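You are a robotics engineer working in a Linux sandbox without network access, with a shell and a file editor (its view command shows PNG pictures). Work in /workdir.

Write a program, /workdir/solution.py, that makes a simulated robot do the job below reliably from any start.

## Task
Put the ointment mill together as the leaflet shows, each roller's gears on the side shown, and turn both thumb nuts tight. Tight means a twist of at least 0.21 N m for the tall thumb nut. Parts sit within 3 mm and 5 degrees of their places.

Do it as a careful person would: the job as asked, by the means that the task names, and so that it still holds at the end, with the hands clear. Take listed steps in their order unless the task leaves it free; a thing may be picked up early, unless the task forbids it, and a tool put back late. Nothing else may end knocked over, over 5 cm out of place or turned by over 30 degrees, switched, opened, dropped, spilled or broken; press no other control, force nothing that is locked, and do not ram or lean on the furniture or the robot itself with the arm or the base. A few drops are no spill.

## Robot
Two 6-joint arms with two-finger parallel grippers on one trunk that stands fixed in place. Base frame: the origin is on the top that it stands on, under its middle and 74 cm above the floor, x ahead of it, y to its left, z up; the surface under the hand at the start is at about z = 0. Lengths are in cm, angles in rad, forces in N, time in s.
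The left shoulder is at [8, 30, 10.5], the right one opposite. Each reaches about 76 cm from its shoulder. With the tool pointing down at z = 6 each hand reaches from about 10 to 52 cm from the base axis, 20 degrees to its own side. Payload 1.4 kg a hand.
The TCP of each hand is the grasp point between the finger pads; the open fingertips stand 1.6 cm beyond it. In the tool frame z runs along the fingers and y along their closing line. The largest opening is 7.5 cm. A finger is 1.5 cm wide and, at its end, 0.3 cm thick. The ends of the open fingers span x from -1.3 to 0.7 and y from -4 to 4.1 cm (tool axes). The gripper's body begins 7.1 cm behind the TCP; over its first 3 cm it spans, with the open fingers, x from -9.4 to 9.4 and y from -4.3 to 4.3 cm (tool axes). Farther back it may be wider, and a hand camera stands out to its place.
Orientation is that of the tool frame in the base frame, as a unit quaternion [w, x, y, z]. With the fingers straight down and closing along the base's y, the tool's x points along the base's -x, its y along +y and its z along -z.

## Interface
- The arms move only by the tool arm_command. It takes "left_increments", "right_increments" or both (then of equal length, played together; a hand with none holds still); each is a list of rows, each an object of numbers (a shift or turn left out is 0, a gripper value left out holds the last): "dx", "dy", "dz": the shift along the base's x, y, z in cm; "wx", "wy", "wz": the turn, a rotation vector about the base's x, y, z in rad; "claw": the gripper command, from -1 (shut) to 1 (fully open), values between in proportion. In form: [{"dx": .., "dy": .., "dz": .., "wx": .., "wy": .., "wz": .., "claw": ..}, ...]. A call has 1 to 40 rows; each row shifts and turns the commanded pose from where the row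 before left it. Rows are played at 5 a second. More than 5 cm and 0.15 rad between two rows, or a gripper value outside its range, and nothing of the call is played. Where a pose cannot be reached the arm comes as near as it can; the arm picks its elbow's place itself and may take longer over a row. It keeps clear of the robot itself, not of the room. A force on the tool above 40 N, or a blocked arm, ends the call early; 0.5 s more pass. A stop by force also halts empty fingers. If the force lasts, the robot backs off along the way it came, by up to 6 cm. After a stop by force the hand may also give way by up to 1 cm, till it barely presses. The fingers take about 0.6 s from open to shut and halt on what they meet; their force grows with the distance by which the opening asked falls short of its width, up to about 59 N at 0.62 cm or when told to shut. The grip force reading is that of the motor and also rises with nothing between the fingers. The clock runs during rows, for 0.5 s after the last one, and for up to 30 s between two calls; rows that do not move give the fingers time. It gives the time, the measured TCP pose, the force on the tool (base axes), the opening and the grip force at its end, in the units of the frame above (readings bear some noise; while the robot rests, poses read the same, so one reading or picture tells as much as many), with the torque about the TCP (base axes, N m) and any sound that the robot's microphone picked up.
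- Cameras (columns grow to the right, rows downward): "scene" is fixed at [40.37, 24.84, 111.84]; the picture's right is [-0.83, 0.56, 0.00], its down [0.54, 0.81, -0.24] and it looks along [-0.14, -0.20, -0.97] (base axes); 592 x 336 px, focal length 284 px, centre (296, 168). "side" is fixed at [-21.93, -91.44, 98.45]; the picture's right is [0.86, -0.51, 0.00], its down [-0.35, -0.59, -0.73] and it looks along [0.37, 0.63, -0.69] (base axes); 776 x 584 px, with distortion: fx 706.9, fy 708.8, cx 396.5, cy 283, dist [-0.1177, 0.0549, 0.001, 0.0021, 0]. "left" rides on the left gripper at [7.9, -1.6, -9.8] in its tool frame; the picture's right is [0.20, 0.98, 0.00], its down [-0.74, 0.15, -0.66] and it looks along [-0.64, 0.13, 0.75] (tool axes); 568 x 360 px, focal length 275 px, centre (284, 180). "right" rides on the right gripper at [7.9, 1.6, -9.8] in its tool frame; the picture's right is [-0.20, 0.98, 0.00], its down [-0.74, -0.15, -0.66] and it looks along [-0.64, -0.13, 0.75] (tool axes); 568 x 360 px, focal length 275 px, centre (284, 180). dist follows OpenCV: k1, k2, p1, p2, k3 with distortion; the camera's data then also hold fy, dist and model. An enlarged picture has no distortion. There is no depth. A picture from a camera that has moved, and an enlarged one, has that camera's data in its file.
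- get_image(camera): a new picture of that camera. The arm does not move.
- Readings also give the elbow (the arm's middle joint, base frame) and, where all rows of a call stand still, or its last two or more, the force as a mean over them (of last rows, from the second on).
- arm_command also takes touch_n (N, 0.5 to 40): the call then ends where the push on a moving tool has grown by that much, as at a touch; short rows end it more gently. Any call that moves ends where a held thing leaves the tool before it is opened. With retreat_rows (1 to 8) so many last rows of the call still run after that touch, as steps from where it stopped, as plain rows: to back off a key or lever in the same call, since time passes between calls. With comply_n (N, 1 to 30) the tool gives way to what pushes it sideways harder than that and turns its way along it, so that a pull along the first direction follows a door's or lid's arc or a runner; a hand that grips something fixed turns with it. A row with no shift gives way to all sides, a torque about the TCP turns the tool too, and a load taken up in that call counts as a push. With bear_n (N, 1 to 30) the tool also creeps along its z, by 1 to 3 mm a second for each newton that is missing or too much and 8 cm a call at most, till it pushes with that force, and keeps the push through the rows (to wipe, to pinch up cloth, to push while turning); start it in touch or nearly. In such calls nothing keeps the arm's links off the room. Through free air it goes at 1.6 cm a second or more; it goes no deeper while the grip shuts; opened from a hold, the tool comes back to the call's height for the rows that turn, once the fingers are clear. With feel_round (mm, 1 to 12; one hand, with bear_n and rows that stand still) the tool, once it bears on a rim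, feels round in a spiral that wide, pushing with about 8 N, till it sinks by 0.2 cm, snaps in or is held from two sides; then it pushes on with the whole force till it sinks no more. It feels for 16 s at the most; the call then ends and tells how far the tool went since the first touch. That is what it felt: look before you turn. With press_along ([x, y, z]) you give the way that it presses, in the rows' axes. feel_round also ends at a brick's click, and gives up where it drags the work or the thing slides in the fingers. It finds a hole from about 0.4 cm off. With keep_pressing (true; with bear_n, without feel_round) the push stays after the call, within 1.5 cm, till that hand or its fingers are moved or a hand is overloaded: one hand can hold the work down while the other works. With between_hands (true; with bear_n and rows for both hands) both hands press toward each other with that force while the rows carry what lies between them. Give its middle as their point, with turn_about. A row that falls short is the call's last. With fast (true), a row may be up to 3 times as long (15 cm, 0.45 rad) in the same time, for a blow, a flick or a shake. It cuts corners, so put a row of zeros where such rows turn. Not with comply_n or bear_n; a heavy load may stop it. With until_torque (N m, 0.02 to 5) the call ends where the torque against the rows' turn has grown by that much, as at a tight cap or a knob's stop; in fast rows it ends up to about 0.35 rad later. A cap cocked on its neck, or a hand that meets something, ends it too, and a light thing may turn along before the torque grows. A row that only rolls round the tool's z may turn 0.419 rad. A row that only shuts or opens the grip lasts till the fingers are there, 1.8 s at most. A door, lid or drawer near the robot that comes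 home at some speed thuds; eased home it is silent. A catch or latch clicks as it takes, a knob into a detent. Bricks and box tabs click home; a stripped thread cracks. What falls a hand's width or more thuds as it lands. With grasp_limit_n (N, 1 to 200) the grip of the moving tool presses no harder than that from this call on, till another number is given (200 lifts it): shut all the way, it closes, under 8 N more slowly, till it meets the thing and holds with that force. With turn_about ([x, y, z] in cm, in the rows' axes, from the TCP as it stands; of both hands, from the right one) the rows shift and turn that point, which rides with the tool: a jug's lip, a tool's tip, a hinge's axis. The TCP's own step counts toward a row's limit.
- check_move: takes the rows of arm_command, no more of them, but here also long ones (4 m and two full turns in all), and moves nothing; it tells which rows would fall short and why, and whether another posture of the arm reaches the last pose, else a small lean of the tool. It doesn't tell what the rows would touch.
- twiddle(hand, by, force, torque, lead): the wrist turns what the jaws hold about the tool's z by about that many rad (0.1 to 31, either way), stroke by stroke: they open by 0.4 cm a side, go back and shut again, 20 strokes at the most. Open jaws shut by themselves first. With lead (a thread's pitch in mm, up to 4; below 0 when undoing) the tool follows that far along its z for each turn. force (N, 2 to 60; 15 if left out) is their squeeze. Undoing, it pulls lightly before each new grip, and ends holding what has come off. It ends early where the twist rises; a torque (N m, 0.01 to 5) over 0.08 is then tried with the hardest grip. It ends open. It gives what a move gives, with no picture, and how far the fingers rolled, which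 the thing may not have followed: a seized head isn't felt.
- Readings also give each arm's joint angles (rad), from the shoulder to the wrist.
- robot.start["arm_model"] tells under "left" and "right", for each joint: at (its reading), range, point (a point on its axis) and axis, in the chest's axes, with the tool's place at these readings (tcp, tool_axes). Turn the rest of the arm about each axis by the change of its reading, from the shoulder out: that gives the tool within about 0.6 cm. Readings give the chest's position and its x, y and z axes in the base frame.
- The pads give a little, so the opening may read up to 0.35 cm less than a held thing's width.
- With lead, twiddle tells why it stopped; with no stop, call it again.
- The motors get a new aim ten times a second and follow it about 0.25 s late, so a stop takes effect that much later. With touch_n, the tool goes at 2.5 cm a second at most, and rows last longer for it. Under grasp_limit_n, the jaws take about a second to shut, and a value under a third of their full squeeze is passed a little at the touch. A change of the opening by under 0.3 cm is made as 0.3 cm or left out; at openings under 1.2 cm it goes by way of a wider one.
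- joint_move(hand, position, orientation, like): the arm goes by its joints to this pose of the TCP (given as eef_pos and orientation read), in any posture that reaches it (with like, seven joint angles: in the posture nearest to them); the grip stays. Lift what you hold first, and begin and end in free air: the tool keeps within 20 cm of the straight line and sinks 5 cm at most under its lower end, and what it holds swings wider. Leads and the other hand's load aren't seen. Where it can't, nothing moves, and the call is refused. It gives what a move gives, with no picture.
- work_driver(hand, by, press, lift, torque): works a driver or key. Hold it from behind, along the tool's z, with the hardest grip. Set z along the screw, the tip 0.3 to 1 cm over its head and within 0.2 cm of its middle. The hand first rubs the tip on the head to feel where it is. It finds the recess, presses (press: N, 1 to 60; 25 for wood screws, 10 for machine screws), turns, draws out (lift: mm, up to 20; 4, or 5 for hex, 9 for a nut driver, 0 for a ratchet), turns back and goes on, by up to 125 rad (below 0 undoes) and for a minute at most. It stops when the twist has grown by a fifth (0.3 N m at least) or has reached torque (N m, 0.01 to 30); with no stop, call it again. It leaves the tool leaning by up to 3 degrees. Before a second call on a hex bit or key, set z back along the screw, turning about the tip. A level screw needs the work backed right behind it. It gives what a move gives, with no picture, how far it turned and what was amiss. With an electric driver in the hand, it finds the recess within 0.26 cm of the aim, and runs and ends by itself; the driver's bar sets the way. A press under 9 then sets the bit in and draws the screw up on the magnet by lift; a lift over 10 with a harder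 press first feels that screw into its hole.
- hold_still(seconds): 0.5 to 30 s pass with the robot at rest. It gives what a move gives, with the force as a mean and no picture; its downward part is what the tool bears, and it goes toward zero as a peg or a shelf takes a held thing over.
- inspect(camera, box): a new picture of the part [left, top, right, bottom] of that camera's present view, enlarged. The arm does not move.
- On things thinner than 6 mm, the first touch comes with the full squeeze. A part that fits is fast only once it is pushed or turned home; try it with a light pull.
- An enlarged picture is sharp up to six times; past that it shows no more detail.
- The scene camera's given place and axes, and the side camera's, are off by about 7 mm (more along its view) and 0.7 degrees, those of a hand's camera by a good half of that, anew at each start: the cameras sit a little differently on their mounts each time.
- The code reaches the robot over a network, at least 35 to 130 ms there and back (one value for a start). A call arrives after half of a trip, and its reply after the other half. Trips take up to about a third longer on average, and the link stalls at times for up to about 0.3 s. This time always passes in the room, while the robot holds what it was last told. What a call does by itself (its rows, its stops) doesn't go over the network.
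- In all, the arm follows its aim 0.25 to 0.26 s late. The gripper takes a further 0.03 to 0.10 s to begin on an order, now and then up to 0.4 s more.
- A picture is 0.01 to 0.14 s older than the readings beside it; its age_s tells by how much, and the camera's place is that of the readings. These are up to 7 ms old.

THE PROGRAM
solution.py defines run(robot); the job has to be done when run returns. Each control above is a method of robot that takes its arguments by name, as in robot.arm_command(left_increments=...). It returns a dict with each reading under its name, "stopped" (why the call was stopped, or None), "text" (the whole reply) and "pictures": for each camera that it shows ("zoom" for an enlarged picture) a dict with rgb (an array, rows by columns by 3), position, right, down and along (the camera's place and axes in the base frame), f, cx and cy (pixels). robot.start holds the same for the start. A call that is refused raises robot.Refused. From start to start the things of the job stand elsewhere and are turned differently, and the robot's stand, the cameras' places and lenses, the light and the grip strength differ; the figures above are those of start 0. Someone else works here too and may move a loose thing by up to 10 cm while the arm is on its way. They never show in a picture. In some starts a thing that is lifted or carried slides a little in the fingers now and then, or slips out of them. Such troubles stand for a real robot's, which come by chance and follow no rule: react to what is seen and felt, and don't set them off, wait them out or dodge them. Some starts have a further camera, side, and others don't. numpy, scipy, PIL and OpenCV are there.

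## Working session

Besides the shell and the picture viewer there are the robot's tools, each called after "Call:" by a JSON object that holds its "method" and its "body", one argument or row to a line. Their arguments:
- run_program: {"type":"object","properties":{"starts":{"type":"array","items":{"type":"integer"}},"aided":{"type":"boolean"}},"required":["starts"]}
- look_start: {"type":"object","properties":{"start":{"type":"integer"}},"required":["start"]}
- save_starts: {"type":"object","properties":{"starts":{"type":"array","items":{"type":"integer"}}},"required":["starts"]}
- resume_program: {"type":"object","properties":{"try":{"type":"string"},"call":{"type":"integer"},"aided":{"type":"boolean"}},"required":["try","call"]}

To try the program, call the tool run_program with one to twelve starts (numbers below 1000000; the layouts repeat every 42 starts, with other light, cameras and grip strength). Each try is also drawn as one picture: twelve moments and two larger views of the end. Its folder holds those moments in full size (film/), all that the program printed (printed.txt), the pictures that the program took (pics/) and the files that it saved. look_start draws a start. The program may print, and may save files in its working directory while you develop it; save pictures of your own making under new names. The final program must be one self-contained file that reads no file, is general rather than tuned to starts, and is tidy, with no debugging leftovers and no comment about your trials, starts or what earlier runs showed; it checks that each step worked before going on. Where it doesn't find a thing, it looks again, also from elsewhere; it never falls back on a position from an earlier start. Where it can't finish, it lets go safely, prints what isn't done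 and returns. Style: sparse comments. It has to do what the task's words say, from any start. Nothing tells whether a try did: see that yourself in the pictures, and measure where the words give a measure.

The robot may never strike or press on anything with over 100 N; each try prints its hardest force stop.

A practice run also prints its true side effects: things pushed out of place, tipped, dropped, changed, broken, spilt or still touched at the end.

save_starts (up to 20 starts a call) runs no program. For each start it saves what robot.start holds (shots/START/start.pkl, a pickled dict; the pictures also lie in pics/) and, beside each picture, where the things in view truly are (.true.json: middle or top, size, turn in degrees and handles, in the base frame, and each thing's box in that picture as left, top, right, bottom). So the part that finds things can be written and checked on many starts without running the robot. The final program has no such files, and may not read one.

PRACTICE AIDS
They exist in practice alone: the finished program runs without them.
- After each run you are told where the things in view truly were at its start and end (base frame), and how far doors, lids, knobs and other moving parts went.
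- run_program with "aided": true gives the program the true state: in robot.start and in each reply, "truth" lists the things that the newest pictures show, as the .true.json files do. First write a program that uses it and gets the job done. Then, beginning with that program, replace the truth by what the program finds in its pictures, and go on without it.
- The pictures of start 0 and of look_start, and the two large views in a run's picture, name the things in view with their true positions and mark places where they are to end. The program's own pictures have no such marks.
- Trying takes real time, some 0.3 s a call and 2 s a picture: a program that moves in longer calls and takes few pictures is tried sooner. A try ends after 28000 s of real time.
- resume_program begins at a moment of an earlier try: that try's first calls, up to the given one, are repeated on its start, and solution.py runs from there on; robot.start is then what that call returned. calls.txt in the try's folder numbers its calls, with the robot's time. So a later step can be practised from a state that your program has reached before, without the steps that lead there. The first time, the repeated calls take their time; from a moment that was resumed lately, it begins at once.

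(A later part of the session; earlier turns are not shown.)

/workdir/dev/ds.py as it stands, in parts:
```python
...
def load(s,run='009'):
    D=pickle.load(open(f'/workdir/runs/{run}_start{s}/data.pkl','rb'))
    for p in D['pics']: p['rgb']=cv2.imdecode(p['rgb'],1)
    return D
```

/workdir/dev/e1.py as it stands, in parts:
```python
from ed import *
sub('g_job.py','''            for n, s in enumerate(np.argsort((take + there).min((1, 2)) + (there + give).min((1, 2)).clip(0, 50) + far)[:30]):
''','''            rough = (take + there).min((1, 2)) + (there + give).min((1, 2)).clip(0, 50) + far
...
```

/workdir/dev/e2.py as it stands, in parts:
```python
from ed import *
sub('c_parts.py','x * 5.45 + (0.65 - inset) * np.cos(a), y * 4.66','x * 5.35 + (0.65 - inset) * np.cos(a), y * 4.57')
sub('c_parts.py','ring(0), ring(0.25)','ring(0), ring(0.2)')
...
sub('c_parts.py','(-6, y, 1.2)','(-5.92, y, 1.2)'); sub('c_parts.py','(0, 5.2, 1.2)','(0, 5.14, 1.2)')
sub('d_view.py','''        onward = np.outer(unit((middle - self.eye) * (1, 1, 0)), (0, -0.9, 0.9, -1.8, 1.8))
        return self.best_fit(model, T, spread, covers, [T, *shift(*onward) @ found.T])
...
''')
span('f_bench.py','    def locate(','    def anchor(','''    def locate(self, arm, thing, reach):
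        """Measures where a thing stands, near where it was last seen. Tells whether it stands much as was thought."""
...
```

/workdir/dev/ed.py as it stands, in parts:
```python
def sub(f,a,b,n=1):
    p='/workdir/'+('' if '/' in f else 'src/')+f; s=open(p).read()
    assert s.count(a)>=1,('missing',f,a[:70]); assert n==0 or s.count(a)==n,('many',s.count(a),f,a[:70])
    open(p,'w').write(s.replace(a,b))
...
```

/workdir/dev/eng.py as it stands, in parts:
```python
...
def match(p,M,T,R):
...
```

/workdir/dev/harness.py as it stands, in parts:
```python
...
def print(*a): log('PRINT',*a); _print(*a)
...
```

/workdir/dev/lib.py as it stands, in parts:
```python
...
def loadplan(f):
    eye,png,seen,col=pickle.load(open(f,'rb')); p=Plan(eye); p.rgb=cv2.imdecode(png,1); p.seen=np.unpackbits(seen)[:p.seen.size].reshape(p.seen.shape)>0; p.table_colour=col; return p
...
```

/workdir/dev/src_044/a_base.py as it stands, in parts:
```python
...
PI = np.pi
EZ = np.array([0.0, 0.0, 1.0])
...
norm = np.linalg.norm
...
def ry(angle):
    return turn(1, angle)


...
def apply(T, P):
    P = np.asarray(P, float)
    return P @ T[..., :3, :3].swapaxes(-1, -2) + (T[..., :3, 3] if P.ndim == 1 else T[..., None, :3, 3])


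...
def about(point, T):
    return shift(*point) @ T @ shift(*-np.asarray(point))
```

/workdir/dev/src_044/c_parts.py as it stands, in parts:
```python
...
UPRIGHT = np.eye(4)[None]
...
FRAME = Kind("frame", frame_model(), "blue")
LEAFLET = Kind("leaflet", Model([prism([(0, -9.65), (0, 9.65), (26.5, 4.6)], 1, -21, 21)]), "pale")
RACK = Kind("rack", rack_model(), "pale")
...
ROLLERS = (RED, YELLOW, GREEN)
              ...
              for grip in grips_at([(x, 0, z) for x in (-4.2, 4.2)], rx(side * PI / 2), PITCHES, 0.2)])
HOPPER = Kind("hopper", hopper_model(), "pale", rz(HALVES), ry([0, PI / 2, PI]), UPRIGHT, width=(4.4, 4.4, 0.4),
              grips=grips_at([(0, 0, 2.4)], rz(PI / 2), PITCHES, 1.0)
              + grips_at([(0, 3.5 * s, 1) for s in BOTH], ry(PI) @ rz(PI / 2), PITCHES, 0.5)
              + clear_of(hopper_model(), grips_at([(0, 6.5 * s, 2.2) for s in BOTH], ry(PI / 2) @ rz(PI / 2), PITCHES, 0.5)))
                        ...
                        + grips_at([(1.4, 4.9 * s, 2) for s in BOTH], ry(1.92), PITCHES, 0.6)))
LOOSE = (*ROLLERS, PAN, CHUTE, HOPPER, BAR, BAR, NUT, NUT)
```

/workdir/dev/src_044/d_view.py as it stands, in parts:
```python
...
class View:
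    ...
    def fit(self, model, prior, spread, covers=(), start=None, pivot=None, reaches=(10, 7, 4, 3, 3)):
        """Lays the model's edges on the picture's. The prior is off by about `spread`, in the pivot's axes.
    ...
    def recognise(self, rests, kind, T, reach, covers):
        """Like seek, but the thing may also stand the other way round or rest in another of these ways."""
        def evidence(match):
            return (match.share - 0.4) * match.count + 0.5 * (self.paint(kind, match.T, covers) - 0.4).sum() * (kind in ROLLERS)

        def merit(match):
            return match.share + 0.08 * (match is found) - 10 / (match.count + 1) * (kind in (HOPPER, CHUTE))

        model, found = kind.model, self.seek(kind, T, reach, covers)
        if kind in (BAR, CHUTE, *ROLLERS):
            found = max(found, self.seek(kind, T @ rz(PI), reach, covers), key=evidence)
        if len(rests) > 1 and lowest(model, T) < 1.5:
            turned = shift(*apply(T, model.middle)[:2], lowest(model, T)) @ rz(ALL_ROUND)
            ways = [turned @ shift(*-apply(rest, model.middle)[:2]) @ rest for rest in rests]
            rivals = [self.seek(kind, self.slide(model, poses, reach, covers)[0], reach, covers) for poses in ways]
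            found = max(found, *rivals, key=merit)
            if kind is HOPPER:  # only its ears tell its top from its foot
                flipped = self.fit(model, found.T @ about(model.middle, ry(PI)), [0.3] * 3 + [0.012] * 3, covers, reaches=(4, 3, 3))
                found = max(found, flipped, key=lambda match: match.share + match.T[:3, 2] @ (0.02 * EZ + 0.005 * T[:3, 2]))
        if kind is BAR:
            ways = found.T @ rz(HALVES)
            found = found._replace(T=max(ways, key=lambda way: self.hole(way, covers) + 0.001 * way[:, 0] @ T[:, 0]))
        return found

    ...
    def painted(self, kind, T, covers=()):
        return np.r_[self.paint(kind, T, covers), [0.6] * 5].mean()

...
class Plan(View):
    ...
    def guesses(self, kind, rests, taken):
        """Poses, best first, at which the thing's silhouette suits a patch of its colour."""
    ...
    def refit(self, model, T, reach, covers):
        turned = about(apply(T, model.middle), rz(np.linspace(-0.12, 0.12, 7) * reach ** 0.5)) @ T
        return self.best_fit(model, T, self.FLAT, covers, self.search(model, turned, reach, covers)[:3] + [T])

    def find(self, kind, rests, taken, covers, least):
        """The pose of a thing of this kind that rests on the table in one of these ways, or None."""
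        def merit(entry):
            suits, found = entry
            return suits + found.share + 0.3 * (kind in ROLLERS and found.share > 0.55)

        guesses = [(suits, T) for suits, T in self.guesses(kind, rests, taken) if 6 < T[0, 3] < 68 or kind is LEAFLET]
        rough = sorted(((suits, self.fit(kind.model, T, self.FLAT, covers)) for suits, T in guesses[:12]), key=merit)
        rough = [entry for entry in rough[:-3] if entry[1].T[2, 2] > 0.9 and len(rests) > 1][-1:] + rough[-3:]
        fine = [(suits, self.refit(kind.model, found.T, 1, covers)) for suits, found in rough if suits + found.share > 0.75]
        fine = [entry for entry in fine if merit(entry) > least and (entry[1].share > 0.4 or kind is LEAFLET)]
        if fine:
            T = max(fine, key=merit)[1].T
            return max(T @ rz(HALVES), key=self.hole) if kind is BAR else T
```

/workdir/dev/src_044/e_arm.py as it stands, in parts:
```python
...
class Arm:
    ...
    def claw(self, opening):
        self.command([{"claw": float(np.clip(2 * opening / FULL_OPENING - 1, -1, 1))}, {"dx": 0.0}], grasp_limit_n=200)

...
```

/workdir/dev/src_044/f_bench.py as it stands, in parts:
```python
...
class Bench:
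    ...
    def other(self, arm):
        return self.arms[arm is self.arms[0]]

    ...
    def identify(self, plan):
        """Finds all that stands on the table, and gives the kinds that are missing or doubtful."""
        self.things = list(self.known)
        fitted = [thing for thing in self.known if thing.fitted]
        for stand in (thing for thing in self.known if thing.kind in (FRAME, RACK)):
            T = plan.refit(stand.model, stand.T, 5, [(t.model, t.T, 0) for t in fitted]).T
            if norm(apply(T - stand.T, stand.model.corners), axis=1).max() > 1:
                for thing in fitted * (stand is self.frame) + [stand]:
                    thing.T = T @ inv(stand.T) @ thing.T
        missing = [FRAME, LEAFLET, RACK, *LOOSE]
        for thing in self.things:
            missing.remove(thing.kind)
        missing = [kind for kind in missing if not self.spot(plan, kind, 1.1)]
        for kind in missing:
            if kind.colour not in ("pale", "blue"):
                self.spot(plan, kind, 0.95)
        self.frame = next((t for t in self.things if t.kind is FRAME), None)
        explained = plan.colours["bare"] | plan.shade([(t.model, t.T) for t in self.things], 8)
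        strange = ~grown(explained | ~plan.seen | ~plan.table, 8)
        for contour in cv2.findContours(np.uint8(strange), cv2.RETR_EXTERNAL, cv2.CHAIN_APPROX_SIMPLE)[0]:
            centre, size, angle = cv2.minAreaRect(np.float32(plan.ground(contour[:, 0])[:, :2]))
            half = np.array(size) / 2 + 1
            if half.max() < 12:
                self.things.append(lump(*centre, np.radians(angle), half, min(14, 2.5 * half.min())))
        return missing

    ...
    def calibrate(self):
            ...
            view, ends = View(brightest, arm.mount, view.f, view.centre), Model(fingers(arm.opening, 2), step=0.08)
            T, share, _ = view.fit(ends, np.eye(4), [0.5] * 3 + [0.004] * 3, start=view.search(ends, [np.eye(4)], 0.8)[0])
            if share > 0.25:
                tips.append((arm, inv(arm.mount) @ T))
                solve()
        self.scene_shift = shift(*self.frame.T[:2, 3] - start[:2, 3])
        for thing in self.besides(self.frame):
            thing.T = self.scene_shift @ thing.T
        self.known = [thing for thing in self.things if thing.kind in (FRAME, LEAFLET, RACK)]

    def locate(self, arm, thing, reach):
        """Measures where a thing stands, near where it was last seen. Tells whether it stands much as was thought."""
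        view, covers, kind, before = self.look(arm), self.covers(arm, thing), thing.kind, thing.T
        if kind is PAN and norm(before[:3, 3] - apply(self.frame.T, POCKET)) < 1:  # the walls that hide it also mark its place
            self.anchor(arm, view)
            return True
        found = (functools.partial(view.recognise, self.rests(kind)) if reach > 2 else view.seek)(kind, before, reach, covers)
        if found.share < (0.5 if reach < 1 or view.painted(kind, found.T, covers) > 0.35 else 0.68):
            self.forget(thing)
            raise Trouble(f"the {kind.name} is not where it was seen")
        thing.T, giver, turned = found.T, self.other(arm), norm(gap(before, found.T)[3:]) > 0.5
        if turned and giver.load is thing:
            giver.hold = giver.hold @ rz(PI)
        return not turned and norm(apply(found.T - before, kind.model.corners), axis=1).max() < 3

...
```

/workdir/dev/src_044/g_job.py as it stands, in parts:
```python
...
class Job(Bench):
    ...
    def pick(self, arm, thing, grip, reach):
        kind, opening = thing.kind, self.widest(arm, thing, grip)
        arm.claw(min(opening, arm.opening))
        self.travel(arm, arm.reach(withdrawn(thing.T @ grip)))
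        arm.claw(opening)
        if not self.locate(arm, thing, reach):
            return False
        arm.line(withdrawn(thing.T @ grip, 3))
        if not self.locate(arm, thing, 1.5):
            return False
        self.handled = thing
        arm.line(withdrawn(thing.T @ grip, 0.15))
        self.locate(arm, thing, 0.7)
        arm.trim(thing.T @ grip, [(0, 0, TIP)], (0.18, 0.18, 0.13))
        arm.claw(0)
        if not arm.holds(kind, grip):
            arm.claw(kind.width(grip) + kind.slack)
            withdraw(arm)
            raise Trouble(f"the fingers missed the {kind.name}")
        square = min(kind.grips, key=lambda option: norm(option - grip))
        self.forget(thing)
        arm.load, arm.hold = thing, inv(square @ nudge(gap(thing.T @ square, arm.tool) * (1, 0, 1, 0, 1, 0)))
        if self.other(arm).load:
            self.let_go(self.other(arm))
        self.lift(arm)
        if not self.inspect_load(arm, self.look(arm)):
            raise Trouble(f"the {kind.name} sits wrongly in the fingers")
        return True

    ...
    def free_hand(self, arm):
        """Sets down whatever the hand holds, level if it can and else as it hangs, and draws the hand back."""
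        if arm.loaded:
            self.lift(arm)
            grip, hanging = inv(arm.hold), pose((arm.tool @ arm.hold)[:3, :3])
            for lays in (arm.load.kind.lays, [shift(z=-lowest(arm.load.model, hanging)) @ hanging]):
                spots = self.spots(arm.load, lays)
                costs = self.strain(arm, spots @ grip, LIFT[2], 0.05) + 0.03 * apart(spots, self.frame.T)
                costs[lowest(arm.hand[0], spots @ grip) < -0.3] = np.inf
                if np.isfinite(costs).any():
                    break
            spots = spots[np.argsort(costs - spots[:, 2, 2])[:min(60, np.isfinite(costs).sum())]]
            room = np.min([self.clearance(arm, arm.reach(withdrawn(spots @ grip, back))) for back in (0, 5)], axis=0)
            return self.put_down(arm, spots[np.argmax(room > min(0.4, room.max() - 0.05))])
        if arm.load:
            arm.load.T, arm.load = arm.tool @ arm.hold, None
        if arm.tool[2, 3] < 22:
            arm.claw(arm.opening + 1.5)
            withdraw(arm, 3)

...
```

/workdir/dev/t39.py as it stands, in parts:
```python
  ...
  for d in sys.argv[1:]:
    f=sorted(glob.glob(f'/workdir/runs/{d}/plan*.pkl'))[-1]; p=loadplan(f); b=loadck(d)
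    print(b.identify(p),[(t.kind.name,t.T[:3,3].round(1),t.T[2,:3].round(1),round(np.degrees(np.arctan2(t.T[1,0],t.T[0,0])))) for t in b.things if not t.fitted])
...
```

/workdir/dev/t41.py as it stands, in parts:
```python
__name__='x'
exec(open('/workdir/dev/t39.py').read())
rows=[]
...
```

View /workdir/dev/m.png

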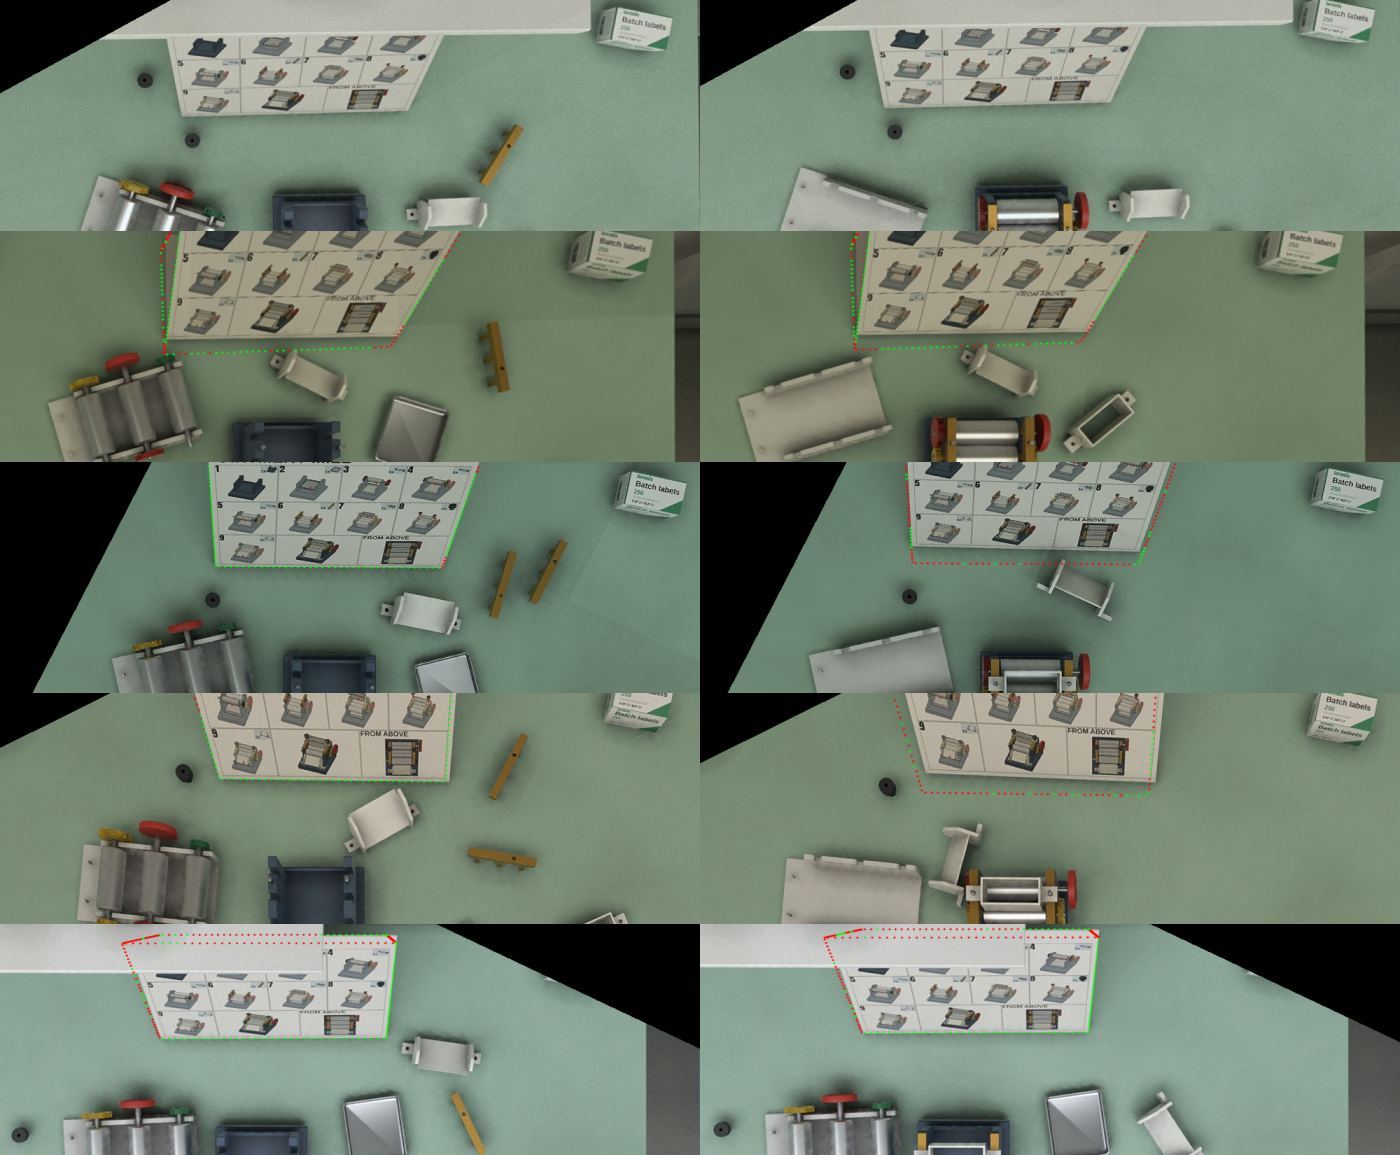

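```bash
cd /workdir && cat > dev/t42.py <<'E'
__name__='x'
exec(open('/workdir/dev/t39.py').read())
for d in sys.argv[1:]:
    d=d.split('/')[-1]
    fs=[f for f in sorted(glob.glob(f'/workdir/runs/{d}/plan*.pkl')) if int(f[-7:-4])<6]
    if not fs: continue
    p=loadplan(fs[-1]); G=p.guesses(LEAFLET,LEAFLET.rests,p.seen&False)
    T=p.find(LEAFLET,LEAFLET.rests,p.seen&False,[],1.1)
    if T is None: print(d,'NONE',[round(float(g[0]),2) for g in G[:3]]); T=G[0][1]
    r=p.refit(LEAFLET.model,T,5,[]); r0=p.refit(LEAFLET.model,T,1,[])
    print(d,f'{G[0][0]:.2f}+{r0.share:.2f}',f'{norm(apply(r.T-T,LEAFLET.model.corners),axis=1).max():.1f}/{r.share:.2f}')
E
ls -d runs/04[0-5]* runs/03[0-9]* runs/02[5-9]* | OMP_NUM_THREADS=1 xargs -P 2 -n 30 python dev/t42.py | sort | sed 's/_start/:/' | paste -sd';'
```

```text
025:126 0.78+0.90 0.0/0.90;025:127 0.76+0.77 0.0/0.77;025:129 0.76+0.82 0.0/0.82;025:132 0.64+0.90 0.0/0.90;025:133 0.80+0.77 0.1/0.75;025:134 0.52+0.74 1.5/0.75;025:135 0.70+0.75 0.0/0.75;025:138 0.29+0.55 2.9/0.78;025:138 NONE [0.29];025:140 0.58+0.83 0.0/0.83;025:141 0.70+0.74 0.0/0.75;025:142 0.54+0.72 2.3/0.80;025:144 0.63+0.89 0.0/0.89;026:19 0.89+0.72 0.1/0.72;026:21 0.73+0.88 0.0/0.88;026:22 0.87+0.32 0.0/0.32;026:23 0.67+0.85 0.0/0.85;027:145 0.68+0.76 0.1/0.76;027:146 0.74+0.72 0.0/0.67;027:147 0.87+0.71 0.0/0.71;027:148 0.78+0.85 0.0/0.85;027:149 0.54+0.93 0.0/0.93;027:150 0.49+0.74 0.7/0.74;027:151 0.62+0.88 0.0/0.88;027:152 0.73+0.58 0.6/0.51;027:153 0.77+0.71 0.0/0.73;027:154 0.56+0.90 0.0/0.90;027:155 0.66+0.81 0.1/0.81;027:156 0.79+0.86 0.7/0.86;028:157 0.79+0.91 0.0/0.91;028:158 0.57+0.87 0.5/0.87;028:159 0.88+0.87 0.0/0.87;028:160 0.87+0.66 0.6/0.73;028:161 0.55+0.85 0.0/0.85;028:162 0.77+0.86 0.0/0.86;028:163 0.68+0.86 0.0/0.86;028:165 0.78+0.91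 0.0/0.91;028:166 0.89+0.76 0.0/0.76;028:167 0.65+0.82 0.8/0.82;029:176 0.60+0.88 0.0/0.88;029:180 0.64+0.83 0.4/0.78;029:199 0.90+0.78 0.0/0.76;029:200 0.58+0.85 0.0/0.85;029:201 0.77+0.82 0.5/0.82;029:202 0.83+0.88 0.0/0.88;029:203 0.48+0.87 0.9/0.80;029:204 0.75+0.85 0.0/0.85;029:205 0.63+0.93 0.0/0.93;029:207 0.78+0.82 0.0/0.82;029:208 0.87+0.66 0.1/0.65;029:209 0.67+0.79 0.0/0.79;033:148 0.78+0.85 0.0/0.85;033:153 0.77+0.71 0.0/0.72;033:176 0.60+0.88 0.6/0.88;033:180 0.64+0.73 2.4/0.73;033:201 0.77+0.82 0.0/0.82;033:202 0.83+0.88 0.0/0.88;033:207 0.78+0.82 0.8/0.82;033:209 0.67+0.79 0.5/0.79;034:300 0.53+0.82 0.0/0.82;034:301 0.69+0.47 0.0/0.46;034:302 0.65+0.92 0.0/0.92;034:303 0.73+0.84 0.0/0.84;034:304 0.78+0.88 0.0/0.88;034:305 0.65+0.90 0.0/0.90;034:306 0.58+0.89 0.0/0.89;034:307 0.72+0.82 0.9/0.82;034:308 0.46+0.91 0.0/0.91;034:309 0.67+0.92 0.0/0.92;034:310 0.65+0.76 0.9/0.76;034:311 0.75+0.74 0.0/0.75;038:321 0.72+0.94 0.0/0.94;038:324 0.72+0.80 0.0/0.80;038:325 0.82+0.87 0.0/0.87;038:326 0.59+0.80 0.4/0.80;038:327 0.79+0.82 0.0/0.82;038:328 0.74+0.87 0.0/0.87;038:329 0.63+0.90 0.0/0.90;038:330 0.63+0.74 0.0/0.74;038:331 0.66+0.83 0.0/0.83;038:332 0.55+0.73 0.0/0.73;038:333 0.79+0.82 0.0/0.82;038:346 0.79+0.79 0.0/0.78;039:325 0.82+0.87 0.0/0.87;039:332 0.55+0.84 0.0/0.84;039:334 0.88+0.64 0.0/0.64;039:335 0.62+0.92 0.0/0.92;039:336 0.70+0.33 1.4/0.33;039:336 NONE [0.7, 0.63];039:337 0.57+0.94 0.0/0.94;039:338 0.75+0.82 0.0/0.82;039:339 0.77+0.78 0.0/0.78;039:340 0.60+0.83 0.0/0.83;039:341 0.82+0.85 0.0/0.85;039:342 0.59+0.88 0.0/0.88;039:343 0.71+0.69 0.0/0.69;041:341 0.82+0.85 0.0/0.85;041:342 0.59+0.88 0.0/0.88;041:344 0.63+0.78 0.0/0.78;041:345 0.85+0.75 0.0/0.75;041:347 0.88+0.68 0.0/0.68;041:348 0.52+0.91 0.0/0.88;041:349 0.65+0.84 0.3/0.84;041:350 0.62+0.83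 0.0/0.79;041:351 0.52+0.89 0.0/0.89;041:352 0.54+0.75 0.0/0.72;041:353 0.63+0.94 0.5/0.94;041:354 0.55+0.90 0.0/0.90;042:345 0.85+0.74 0.0/0.75;042:347 0.88+0.67 0.0/0.67;042:355 0.82+0.72 0.0/0.72;042:356 0.84+0.78 0.0/0.78;042:357 0.68+0.89 0.0/0.89;042:358 0.88+0.78 0.0/0.78;042:359 0.69+0.85 0.0/0.85;042:360 0.60+0.92 0.0/0.92;042:361 0.65+0.89 0.0/0.89;042:362 0.67+0.83 0.0/0.83;042:363 0.71+0.74 0.8/0.74;042:364 0.71+0.77 0.0/0.76;044:377 0.56+0.77 0.0/0.77;044:378 0.67+0.86 0.5/0.86;044:379 0.79+0.43 0.0/0.44;044:380 0.70+0.90 0.0/0.90;045:381 0.47+0.88 0.5/0.88;045:382 0.73+0.79 0.1/0.79;045:383 0.86+0.73 0.0/0.74;045:384 0.70+0.91 0.0/0.91;045:385 0.79+0.88 0.0/0.88;045:386 0.72+0.78 0.0/0.78;045:387 0.59+0.77 0.0/0.77;045:388 0.81+0.63 3.0/0.72;045:389 0.67+0.78 0.0/0.78;045:390 0.65+0.86 0.0/0.86
```

```bash
cd /workdir && cat dev/ed.py; awk -F'#' '$1>=1455 && $1<=1493' runs/045_start388/log.txt | cut -c1-230 | head -30; awk -F'#' '$1>=708 && $1<=760' runs/045_start389/log.txt | cut -c1-230 | head -30
```

```text
def sub(f,a,b,n=1):
    p='/workdir/'+('' if '/' in f else 'src/')+f; s=open(p).read()
    assert s.count(a)>=1,('missing',f,a[:70]); assert n==0 or s.count(a)==n,('many',s.count(a),f,a[:70])
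    open(p,'w').write(s.replace(a,b))
def span(f,a,z,b):
    p='/workdir/'+('' if '/' in f else 'src/')+f; s=open(p).read(); assert s.count(a)==1,(s.count(a),f,a); i=s.index(a); j=s.index(z,i+1) if z else len(s)
    open(p,'w').write(s[:i]+b+s[j:])
1456#689 follow r 6 [42.6 -10.1 8.1] err [-0.02 0.01 -0.06] [1 3 -2 3 -2 0] w 4.32
1457#691 fit v157 hopper q86 n244 p60 [-0.02 -0.04 0.01] [-1 5 3]
1457#691 fit v157 hopper q86 n244 p60 [-0.01 -0.05 0.02] [-2 5 3]
1457#691 load [9.22 -23.34 8.03] TRUE [9.4 -23.2 6.3] yaw 130 tilt 180 mine-true [0.2 0. -0.1] myaw -139 frame [30.4, 15.0] -90 F 0
1464#692 follow r 21 [29.9 8.4 23.6] err [0.19 -0.08 -0.4 ] [0 5 0 8 -12 4] w 4.31
1466#695 fit v158 hopper q72 n236 p89 [0.02 0.03 -0.06] [-17 -4 -5]
1466#695 fit v158 hopper q83 n236 p90 [0.05 0.13 -0.11] [-42 -1 -13]
1466#695 load [-2.21 -6.29 26.51] TRUE [-2.1 -4.5 26. ] yaw 146 tilt 101 mine-true [0.2 -0. 0.2] myaw 179 frame [30.4, 15.0] -90 F 0
1466#695 grips left [0 1 2 8 9 10]
1466#695 grips right [18 19 20 21 22 23 27 28 29 30 31 35]
1466#695 grips left [0 1 2 3 4 6 7 8 9 10 11 12]
1466#695 grips right [0 1 8 9]
1466#695 MOVE hopper left grip [0. -0.4 2.7] [0. 0.77 -0.64] from [28.8 9.1 26.5] tilt 101 to [35.5 15.5 10.7] 1.0 fit_in
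1468#696 claw (0.0,) 0.0 [0. 0. 0.]
1475#697 follow l 31 [28.1 14.6 30.1] err [0.64 0.5 -0.5 ] [12 3 0 -15 34 4] w 0.0
1482#699 claw (np.float64(7.5),) 2.94 [-0.21 -0.05 -0.07]
1483#701 fit v159 hopper q79 n169 p92 [0.13 -0.1 0.1 ] [7 3 -13]
1483#701 fit v159 hopper q79 n169 p92 [0.13 -0.1 0.11] [7 3 -13]
1486#702 follow l 3 [28.3 13.9 28.9] err [0.09 0.74 -0.12] [30 -4 -2 27 9 -4] w 2.94
1487#704 fit v160 hopper q77 n170 p90 [0.36 -0.79 -1.03] [-17 8 -5]
1487#704 fit v160 hopper q77 n170 p90 [0.36 -0.79 -1.03] [-17 8 -5]
1492#705 follow l 6 [28.9 12. 25.7] err [-0.5 0.95 0.16] [36 -15 -9 72 -2 -18] w 2.95
1493#707 fit v161 hopper q48 n118 p66 [0.74 -0.25 -0.47] [-7 -1 9]
1493#707 fit v161 hopper q49 n110 p68 [0.74 -0.27 -0.48] [-8 -1 4]
1493#707 TROUBLE the hopper is not where it was seen
1493#707 EXC ['regroup:1809', 'free_hand:1784', 'clearance:1012'] ValueError: cannot reshape array of size 0 into shape (0,newaxis)
1493#707 EXC ['regroup:1809', 'free_hand:1784', 'clearance:1012'] ValueError: cannot reshape array of size 0 into shape (0,newaxis)
1493#707 EXC ['regroup:1809', 'free_hand:1784', 'clearance:1012'] ValueError: cannot reshape array of size 0 into shape (0,newaxis)
1493#707 EXC ['regroup:1809', 'free_hand:1784', 'clearance:1012'] ValueError: cannot reshape array of size 0 into shape (0,newaxis)
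1493#707 EXC ['regroup:1809', 'free_hand:1784', 'clearance:1012'] ValueError: cannot reshape array of size 0 into shape (0,newaxis)
708#376 fit v85 bearing bar q91 n145 p94 [-0.02 -0.08 -0.01] [0 3 -20]
708#376 fit v85 bearing bar q92 n145 p94 [-0.02 -0.08 -0.01] [-4 4 -22]
708#376 load [9.73 -42.14 5.01] TRUE [10.4 -40.3 5. ] yaw -30 tilt 90 mine-true [-0.7 -0.2 0. ] myaw 168 frame [30.4, -15.0] -90 F 0
715#377 follow r 24 [22.1 -6.4 27.2] err [0.16 -0.02 -0.08] [1 2 0 -2 -9 3] w 3.57
717#380 fit v86 bearing bar q90 n145 p88 [0. 0. -0.01] [-1 1 -3]
717#380 fit v86 bearing bar q90 n144 p89 [0.03 0.03 -0.01] [-4 -2 -6]
717#380 load [-3.44 10.8 26.9 ] TRUE [-4.5 11.9 27.6] yaw -90 tilt 57 mine-true [0.1 -0. 0.3] myaw -152 frame [30.4, -15.0] -90 F 0
717#380 grips left [2 3 4 5 6 10 11 12 13 14 15 19]
717#380 grips right [120 121 122 123 124 136 137 138 139 140 141]
717#380 grips left [0 1 15 16 17 18 31 32 33]
717#380 grips right [0 1 2 3 4 16 17 18 19 20 32 33]
717#380 MOVE bearing bar left grip [-4.6 0. 4.2] [0.34 -0. -0.94] from [26.6 -4.6 26.9] tilt 57 to [32.5 -9.2 9.1] 1.0 fit_in
719#381 claw (np.float64(5.0),) 5.02 [-0.03 -0.01 -0.01]
727#382 follow l 36 [27. 3.6 34.3] err [0.06 0.17 -0.12] [3 -3 5 0 3 -7] w 5.02
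729#384 claw (np.float64(5.0),) 5.02 [0. 0. 0.]
730#386 fit v87 bearing bar q72 n65 p40 [-1.14 -0.22 -0.76] [10 0 39]
730#386 fit v87 bearing bar q72 n62 p40 [-1.09 -0.26 -0.81] [10 1 42]
730#386 fit v87 bearing bar q67 n93 p34 [0.12 0.23 -0.36] [-6 1 10]
730#386 fit v87 bearing bar q67 n93 p34 [0.12 0.23 -0.36] [-6 1 10]
730#386 TROUBLE the bearing bar is not where it was seen
741#387 follow l 36 [-6.5 57.7 25.5] err [-0.08 0.04 0.34] [1 4 -18 9 1 -1] w 5.02
746#389 follow r 18 [27.7 -32.7 6.6] err [0. -0.03 0. ] [1 1 -1 1 -2 1] w 3.57
748#392 fit v88 bearing bar q90 n144 p91 [-0.02 0.02 -0.22] [17 44 2]
748#392 fit v88 bearing bar q91 n143 p92 [-0.01 0.01 -0.22] [16 48 2]
748#392 load [1.22 -20.4 4.99] TRUE [2.1 -18.7 5. ] yaw -11 tilt 90 mine-true [-0.4 -0. -0. ] myaw 159 frame [30.4, -15.0] -90 F 0
751#393 follow r 8 [27.4 -32.7 2.2] err [-0.18 -0.05 0.32] [-1 -2 -13 26 -3 1] w 3.57
753#394 claw (np.float64(5.6),) 5.57 [0.52 -0.06 0.03]
755#395 follow r 7 [27.3 -32.5 7.2] err [-0.09 0.02 0.09] [-1 -9 3 2 2 1] w 5.57
756#397 fit v89 bearing bar q91 n167 p92 [-0.09 -0.03 -0.1 ] [0 2 5]
756#397 fit v89 bearing bar q91 n167 p92 [-0.09 -0.03 -0.1 ] [0 2 5]
```

```bash
cd /workdir/dev && python - <<'E'
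from ed import sub, span
sub('f_bench.py',"for stand in (thing for thing in self.known if thing.kind in (FRAME, RACK)):","for stand in (thing for thing in self.known if thing.kind in STANDS):")
sub('f_bench.py',"missing = [FRAME, LEAFLET, RACK, *LOOSE]","missing = [*STANDS, *LOOSE]")
sub('f_bench.py',"if thing.kind in (FRAME, LEAFLET, RACK)]","if thing.kind in STANDS]")
sub('c_parts.py',"LOOSE = (*ROLLERS","STANDS = (FRAME, LEAFLET, RACK)\nLOOSE = (*ROLLERS")
sub('c_parts.py',"ry([0, PI / 2, PI]), UPRIGHT","ry([0, -PI / 2, PI]), UPRIGHT")
sub('d_view.py',"return suits + found.share + 0.3 * (kind in ROLLERS and found.share > 0.55)","return suits + found.share + 0.3 * (kind is LEAFLET or (kind in ROLLERS and found.share > 0.55))")
sub('d_view.py',"""        fine = [(suits, self.refit(kind.model, found.T, 1, covers)) for suits, found in rough if suits + found.share > 0.75]
""","""        reach, floor = (5, 0.5) if kind is LEAFLET else (1, 0.75)
        fine = [(suits, self.refit(kind.model, found.T, reach, covers)) for suits, found in rough if suits + found.share > floor]
""")
sub('d_view.py',"""            if kind is HOPPER:  # only its ears tell its top from its foot
                flipped = self.fit(model, found.T @ about(model.middle, ry(PI)), [0.3] * 3 + [0.012] * 3, covers, reaches=(4, 3, 3))
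                found = max(found, flipped, key=lambda match: match.share + match.T[:3, 2] @ (0.02 * EZ + 0.005 * T[:3, 2]))
""","""        if len(rests) > 1 and kind is HOPPER:  # only its ears tell its top from its foot
            flipped = self.fit(model, found.T @ about(model.middle, ry(PI)), [0.3] * 3 + [0.012] * 3, covers, reaches=(4, 3, 3))
            found = max(found, flipped, key=lambda match: match.share + match.T[:3, 2] @ (0.02 * EZ + 0.005 * T[:3, 2]))
""")
sub('f_bench.py',"""        if found.share < (0.5 if reach < 1 or view.painted(kind, found.T, covers) > 0.35 else 0.68):
""","""        needed = 0.5 if reach < 1 or view.painted(kind, found.T, covers) > 0.35 else 0.68
        if found.share < needed or norm(apply(found.T - before, kind.model.middle)) > 8:
""")
sub('g_job.py',"        arm.claw(min(opening, arm.opening))\n","        arm.claw(opening if self.other(arm).load else min(opening, arm.opening))\n")
sub('g_job.py',"for lays in (arm.load.kind.lays, [shift","for lays in (arm.load.kind.lays, arm.load.kind.rests, [shift")
E
cd ..; cat src/e_arm.py; awk 'length>130' src/*.py | wc -l
```

```text
# ---------------------------------------------------------------- arms

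LOW = np.array([-2.4, -1.2, 0.5, -1.5, -1.3, -2.03])
HIGH = np.array([2.4, 1.9, 2.9, 1.5, 1.3, 2.03])
STANCES = np.array([(2.0, 0.0, 1.3, 1.4, 0, 0), (0.1, -0.65, 1.8, 1.4, 0, 0), (1.1, -0.65, 1.8, 1.4, 0, 0),
                    (0.0, 0.5, 0.7, 1.4, 0, 0), (0.8, 0.55, 0.7, 1.4, 0, 0), (1.8, 0.55, 0.7, 1.4, 0, 0)])
WRIST_TO_TOOL = ry(PI) @ shift(4.4, 0, 16.63)
FRICTION = np.array([0.010, 0.0175, 0.018, 0.021, 0.016, 0.016])
SHOULDER, ELBOW, STEERING = np.eye(6)[1], np.eye(6)[2], [0, 3, 4, 5]
STIFFNESS = np.array([8000, 8000, 8000, 1000, 1000, 1000])
LEAST_STEP = np.array([0.003, 0.007, 0.010, 0.005, 0.006, 0.004])
STEP_SCATTER = np.array([0.002, 0.004, 0.006, 0.003, 0.002, 0.002])
SWING = np.array([0.009, 0, 0, 0.028, 0.015, 0.03])
FULL_OPENING = 7.5
LINKS = [Model([box((-3.5, 3.5), (-4.5, 4.5), (-3, 30))]), Model([box((-3.5, 28), (-4.5, 4.5), (-3, 9.5))]),
         Model([box((-4, 4), (-4, 4), (-10.5, 3.5))])]


class Arm:
    """One arm. Its true joint angles q are those read plus offsets that are found by looking."""

    def __init__(self, robot, name, side):
        self.robot, self.name, self.side = robot, name, side
        self.correction = np.eye(4)
        self.offset = np.zeros(6)
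        self.stiction = {way: np.full(6, 0.005) for way in BOTH}
        self.barred = np.empty((0, 6))
        self.load = self.hold = None
        self.note(robot.start)
        self.aim = self.read
        self.mount = inv(self.tool) @ camera_pose(robot.start["pictures"][name])

    @property
    def base(self):
        return self.correction @ shift(6, 30 * self.side, 10.5)

    def links(self, q):
        q = np.asarray(q, float)
        shoulder = self.base @ rz(q[..., 0]) @ shift(2) @ ry(q[..., 1])
        elbow = shoulder @ shift(z=26.4) @ ry(q[..., 2] - PI / 2)
        forearm = elbow @ shift(24.5, 0, 6) @ ry(q[..., 3] - PI / 2)
        return shoulder, elbow, forearm, forearm @ shift(z=-7.4) @ rx(q[..., 4]) @ rz(q[..., 5]) @ WRIST_TO_TOOL

    def fk(self, q):
        return self.links(q)[3]

    def ik(self, T):
        W = inv(self.base) @ T @ inv(WRIST_TO_TOOL)
        swing = np.arctan2(W[..., 1, 3], W[..., 0, 3])
        W = rz(-swing) @ W
        pitch = np.arctan2(W[..., 0, 2], W[..., 2, 2])
        r, z = W[..., 0, 3] - 2 + 7.4 * np.sin(pitch), W[..., 2, 3] + 7.4 * np.cos(pitch)
        upper, fore = 26.4, np.hypot(24.5, 6)
        bend = np.arccos(np.clip((r * r + z * z - upper ** 2 - fore ** 2) / (2 * upper * fore), -1, 1))
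        lean = np.arctan2(r, z) - np.arctan2(fore * np.sin(bend), upper + fore * np.cos(bend))
        bend = bend + np.arctan2(6, 24.5)
        return np.stack([swing, lean, bend, pitch + PI - lean - bend, -np.arcsin(np.clip(W[..., 1, 2], -1, 1)),
                         np.arctan2(W[..., 1, 0], W[..., 1, 1])], -1)

    def reach(self, T):
        """Joint angles for tool poses, leaned outward about the finger ends as far as the joints need."""
        for _ in range(8):
            q = self.ik(T)
            excess = np.maximum((q - self.offset - HIGH)[..., 3], (LOW + self.offset - q)[..., 2]) + 0.01
            hinge = shift(*np.moveaxis(apply(T, (0, 0, TIP)), -1, 0)) @ rz(q[..., 0])
            T = hinge @ ry(-0.4 * np.clip(excess, 0, 0.3)) @ inv(hinge) @ T
        return q

    def reserve(self, q):
        """How far these angles are from the joints' ends."""
        return np.minimum(q - self.offset - LOW, HIGH + self.offset - q).min(-1)

    def allowed(self, q):
        """Whether these angles are well away from those at which the robot has held the arm back."""
        return norm(q[..., None, :] - self.barred, axis=-1).min(-1, initial=1) > 0.3

    @property
    def q(self):
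        return self.read + self.offset

    @property
    def tool(self):
        return self.fk(self.q)

    def friction(self, q):
        """How far each motor's aim has to lead for the joint to move."""
        return FRICTION + 0.0176 * SHOULDER * np.maximum(np.sin(q[..., 1:2]), -0.6)

    def sag(self, q):
        """What the motors' aim needs on top of these angles to bear the weight."""
        own = np.array([0, -0.004, -0.003, 0, 0, 0])
        if not self.load:
            return own
        heights = apply(self.fk(q[..., None, :] + 1e-4 * np.eye(7, 6)) @ self.hold, self.load.model.middle)[..., 2]
        return own + self.load.kind.weight * (heights[..., :6] - heights[..., 6:]) / 1e-4 / STIFFNESS

    @property
    def hand(self):
        return hand_model(self.side, round(max(self.opening, 0) * 5) / 5)

    def body(self, q):
        return list(zip(LINKS + [self.hand[0]], self.links(q)))

    def stance(self, i=0):
        return STANCES[i] * (self.side, 1, 1, 1, 1, 1) + self.offset

    def note(self, reply):
        w, x, y, z = reply[self.name + "_orientation"]
        self.read = self.ik(self.correction @ pose(Rotation.from_quat([x, y, z, w]).as_matrix(), reply[self.name + "_eef_pos"]))
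        self.opening = reply[self.name + "_gripper_width"]
        self.moment = reply[self.name + "_moment"]

    def command(self, rows, **options):
        """Gives the reason if the rows were cut short; the motors' aim is then set anew."""
        reply = self.robot.arm_command(**{self.name + "_increments": rows}, **options)
        self.note(reply)
        stopped = reply["stopped"] or next((why for key, why in reply.items() if "out of reach" in key), None)
        if "would meet" in str(stopped):
            self.barred = np.vstack([self.barred, self.q])
        if stopped:
            self.aim = self.read
            self.renew_aim()
        return stopped

    def play(self, aims, **options):
        """Drives the motors through these aims, a row for each where the step allows."""
        rows = []
        for aim in np.clip(aims, LOW - 0.025, HIGH + 0.025):
            for n in itertools.count(2):
                T = inv(self.correction) @ self.fk(np.linspace(self.aim, aim, n))
                moves, turns = np.diff(T[:, :3, 3], axis=0), rotvec(T[1:] @ inv(T[:-1]))
                if norm(moves, axis=1).max() < 4.9 and norm(turns, axis=1).max() < 0.147:
                    break
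            rows += [dict(zip(("dx", "dy", "dz", "wx", "wy", "wz"), row)) for row in np.c_[moves, turns].tolist()]
            self.aim = aim
        for first in range(0, len(rows), 40):
            stopped = self.command(rows[first:first + 40], **options)
            if stopped:
                raise Trouble(f"the {self.name} arm stopped: {stopped}")

    def jump(self, q):
        """Goes there by the robot's own joint move, after which the motors' aim is known exactly."""
        T = inv(self.correction) @ self.fk(q - self.offset)
        x, y, z, w = Rotation.from_matrix(T[:3, :3]).as_quat()
        self.note(self.robot.joint_move(hand=self.name, position=T[:3, 3].tolist(), orientation=[w, x, y, z]))
        self.aim = q - self.offset

    def renew_aim(self):
        """Undoes the drift that rows of increments leave in the motors' aim."""
        with contextlib.suppress(self.robot.Refused):
            self.jump(self.aim + self.offset)

    def follow(self, path, **options):
        """Follows joint angles, with each motor's aim leading by its friction."""
        path = np.vstack([self.q, path])
        lead = self.friction(path[1:]) * np.clip(np.diff(path, axis=0) / 0.001, -1, 1)
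        path = path - self.offset + self.sag(path)
        self.play([path[0] + 0.7 * lead[0], *(path[1:] + lead), path[-1] + lead[-1], path[-1]], **options)

    def line(self, goal, step=0.8):
        """Moves the tool straight to the goal."""
        d = gap(self.tool, goal)
        n = int(max(norm(d[:3]), 20 * norm(d[3:])) / step) + 1
        path = self.reach(np.array([self.tool @ nudge(d * (i + 1) / n) for i in range(n)]))
        if self.reserve(path).min() < -0.03:
            raise Trouble(f"the {self.name} arm does not reach there")
        self.follow(path)

    def pulse(self, step):
        """Makes the joints slip by a small step, and learns how hard each sticks."""
        before, way = self.read, np.sign(step)
        centre = before + self.sag(self.q) + step
        lead = way * (self.friction(self.q) + np.where(way > 0, self.stiction[1], self.stiction[-1]))
        self.play([centre + lead, centre + lead, centre])
        short = np.clip((step - self.read + before) * way, -0.008, 0.008)
        for s in BOTH:
            self.stiction[s] = np.clip(self.stiction[s] + 0.6 * short * (way == s), -0.008, 0.022)

    def miss(self, goal, points, tolerance, coast):
        """How far these points of the tool are from the goal, in tolerances, and how each joint changes that.

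        With coast, the goal lies lower and is to be reached later by the shoulder alone."""
        T = self.fk(self.q + 1e-4 * np.eye(7, 6))
        rows = np.c_[((apply(T, points) - apply(goal, points)) / tolerance).reshape(7, -1), gap(goal, T)[:, 3:] / 0.04]
        off, J = rows[6], (rows[:6] - rows[6]).T / 1e-4
        heights = np.arange(len(points)) * 3 + 2
        return [x - coast * np.multiply.outer(J[:, 1], x[heights].sum(0) / J[heights, 1].sum()) for x in (off, J)]

    def trim(self, goal, points, tolerance, coast=False, tries=8):
        """Pulses joints till the points are within the tolerance, along the base's axes. Gives the count of pulses."""
        joints = STEERING if coast else range(6)
        for attempt in range(tries + 1):
            off, J = self.miss(goal, points, tolerance, coast)
            if abs(off).max() < 1 + 0.6 * attempt / tries or attempt == tries:
                return attempt
            options = []
            for used in (list(c) for n in range(1, 7) for c in itertools.combinations(joints, n)):
                step, d = np.zeros(6), np.linalg.lstsq(J[:, used], -off, rcond=None)[0]
                step[used] = np.sign(d) * np.clip(abs(d), LEAST_STEP[used], 0.06)
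                options.append((norm(off + J @ step) ** 2 + norm(J[:, used] * STEP_SCATTER[used]) ** 2, step))
            self.pulse(min(options, key=lambda option: option[0])[1])

    def steer(self, goal, points):
        """The step of base and wrist that puts these points over the goal."""
        off, J = self.miss(goal, points, 0.15, True)
        return np.linalg.lstsq(J[:, STEERING], -off, rcond=None)[0].clip(-0.04, 0.04) @ np.eye(6)[STEERING]

    def lowering(self, depth):
        return SHOULDER * depth / (norm(self.tool[:2, 3] - self.base[:2, 3]) - 2)

    def dip(self, depth):
        """Lowers the tool by the shoulder alone, while friction holds the other joints."""
        step = self.lowering(depth)
        lead = (self.friction(self.q) + 0.7 * self.stiction[1 if depth > 0 else -1].clip(0)) * np.sign(step)
        self.play(self.read + self.sag(self.q) + [*np.linspace(lead, step + lead, 4), step + lead, step])

    def jiggle(self, step, press, size):
        """Bears down by the shoulder while base and wrist take a step and swing about it, swelling and dying away."""
        rows, press = np.arange(36)[:, None], press * (SHOULDER + 0.45 * ELBOW)
        waves = np.sin(2 * PI * rows / (5.0, 3.3, 1, 5.6, 6.3, 4.4) + rng.uniform(0, 2 * PI, 6))
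        swing = (FRICTION * (SWING > 0) + size * SWING * np.sin(PI * rows / 35)) * waves + 0.4 * press * SHOULDER * (waves - 1)
        down = self.friction(self.q) * SHOULDER + press
        self.play(self.read + step + self.sag(self.q) + [*(swing + down), down, down, press])

    def claw(self, opening):
        self.command([{"claw": float(np.clip(2 * opening / FULL_OPENING - 1, -1, 1))}, {"dx": 0.0}], grasp_limit_n=200)

    def holds(self, kind, grip):
        return max(0.1, kind.width(grip) - 0.5) < self.opening < kind.width(grip) + 0.4

    @property
    def loaded(self):
        return self.load and self.holds(self.load.kind, inv(self.hold))

    def rest(self):
        self.note(self.robot.hold_still(seconds=0.5))


0
```

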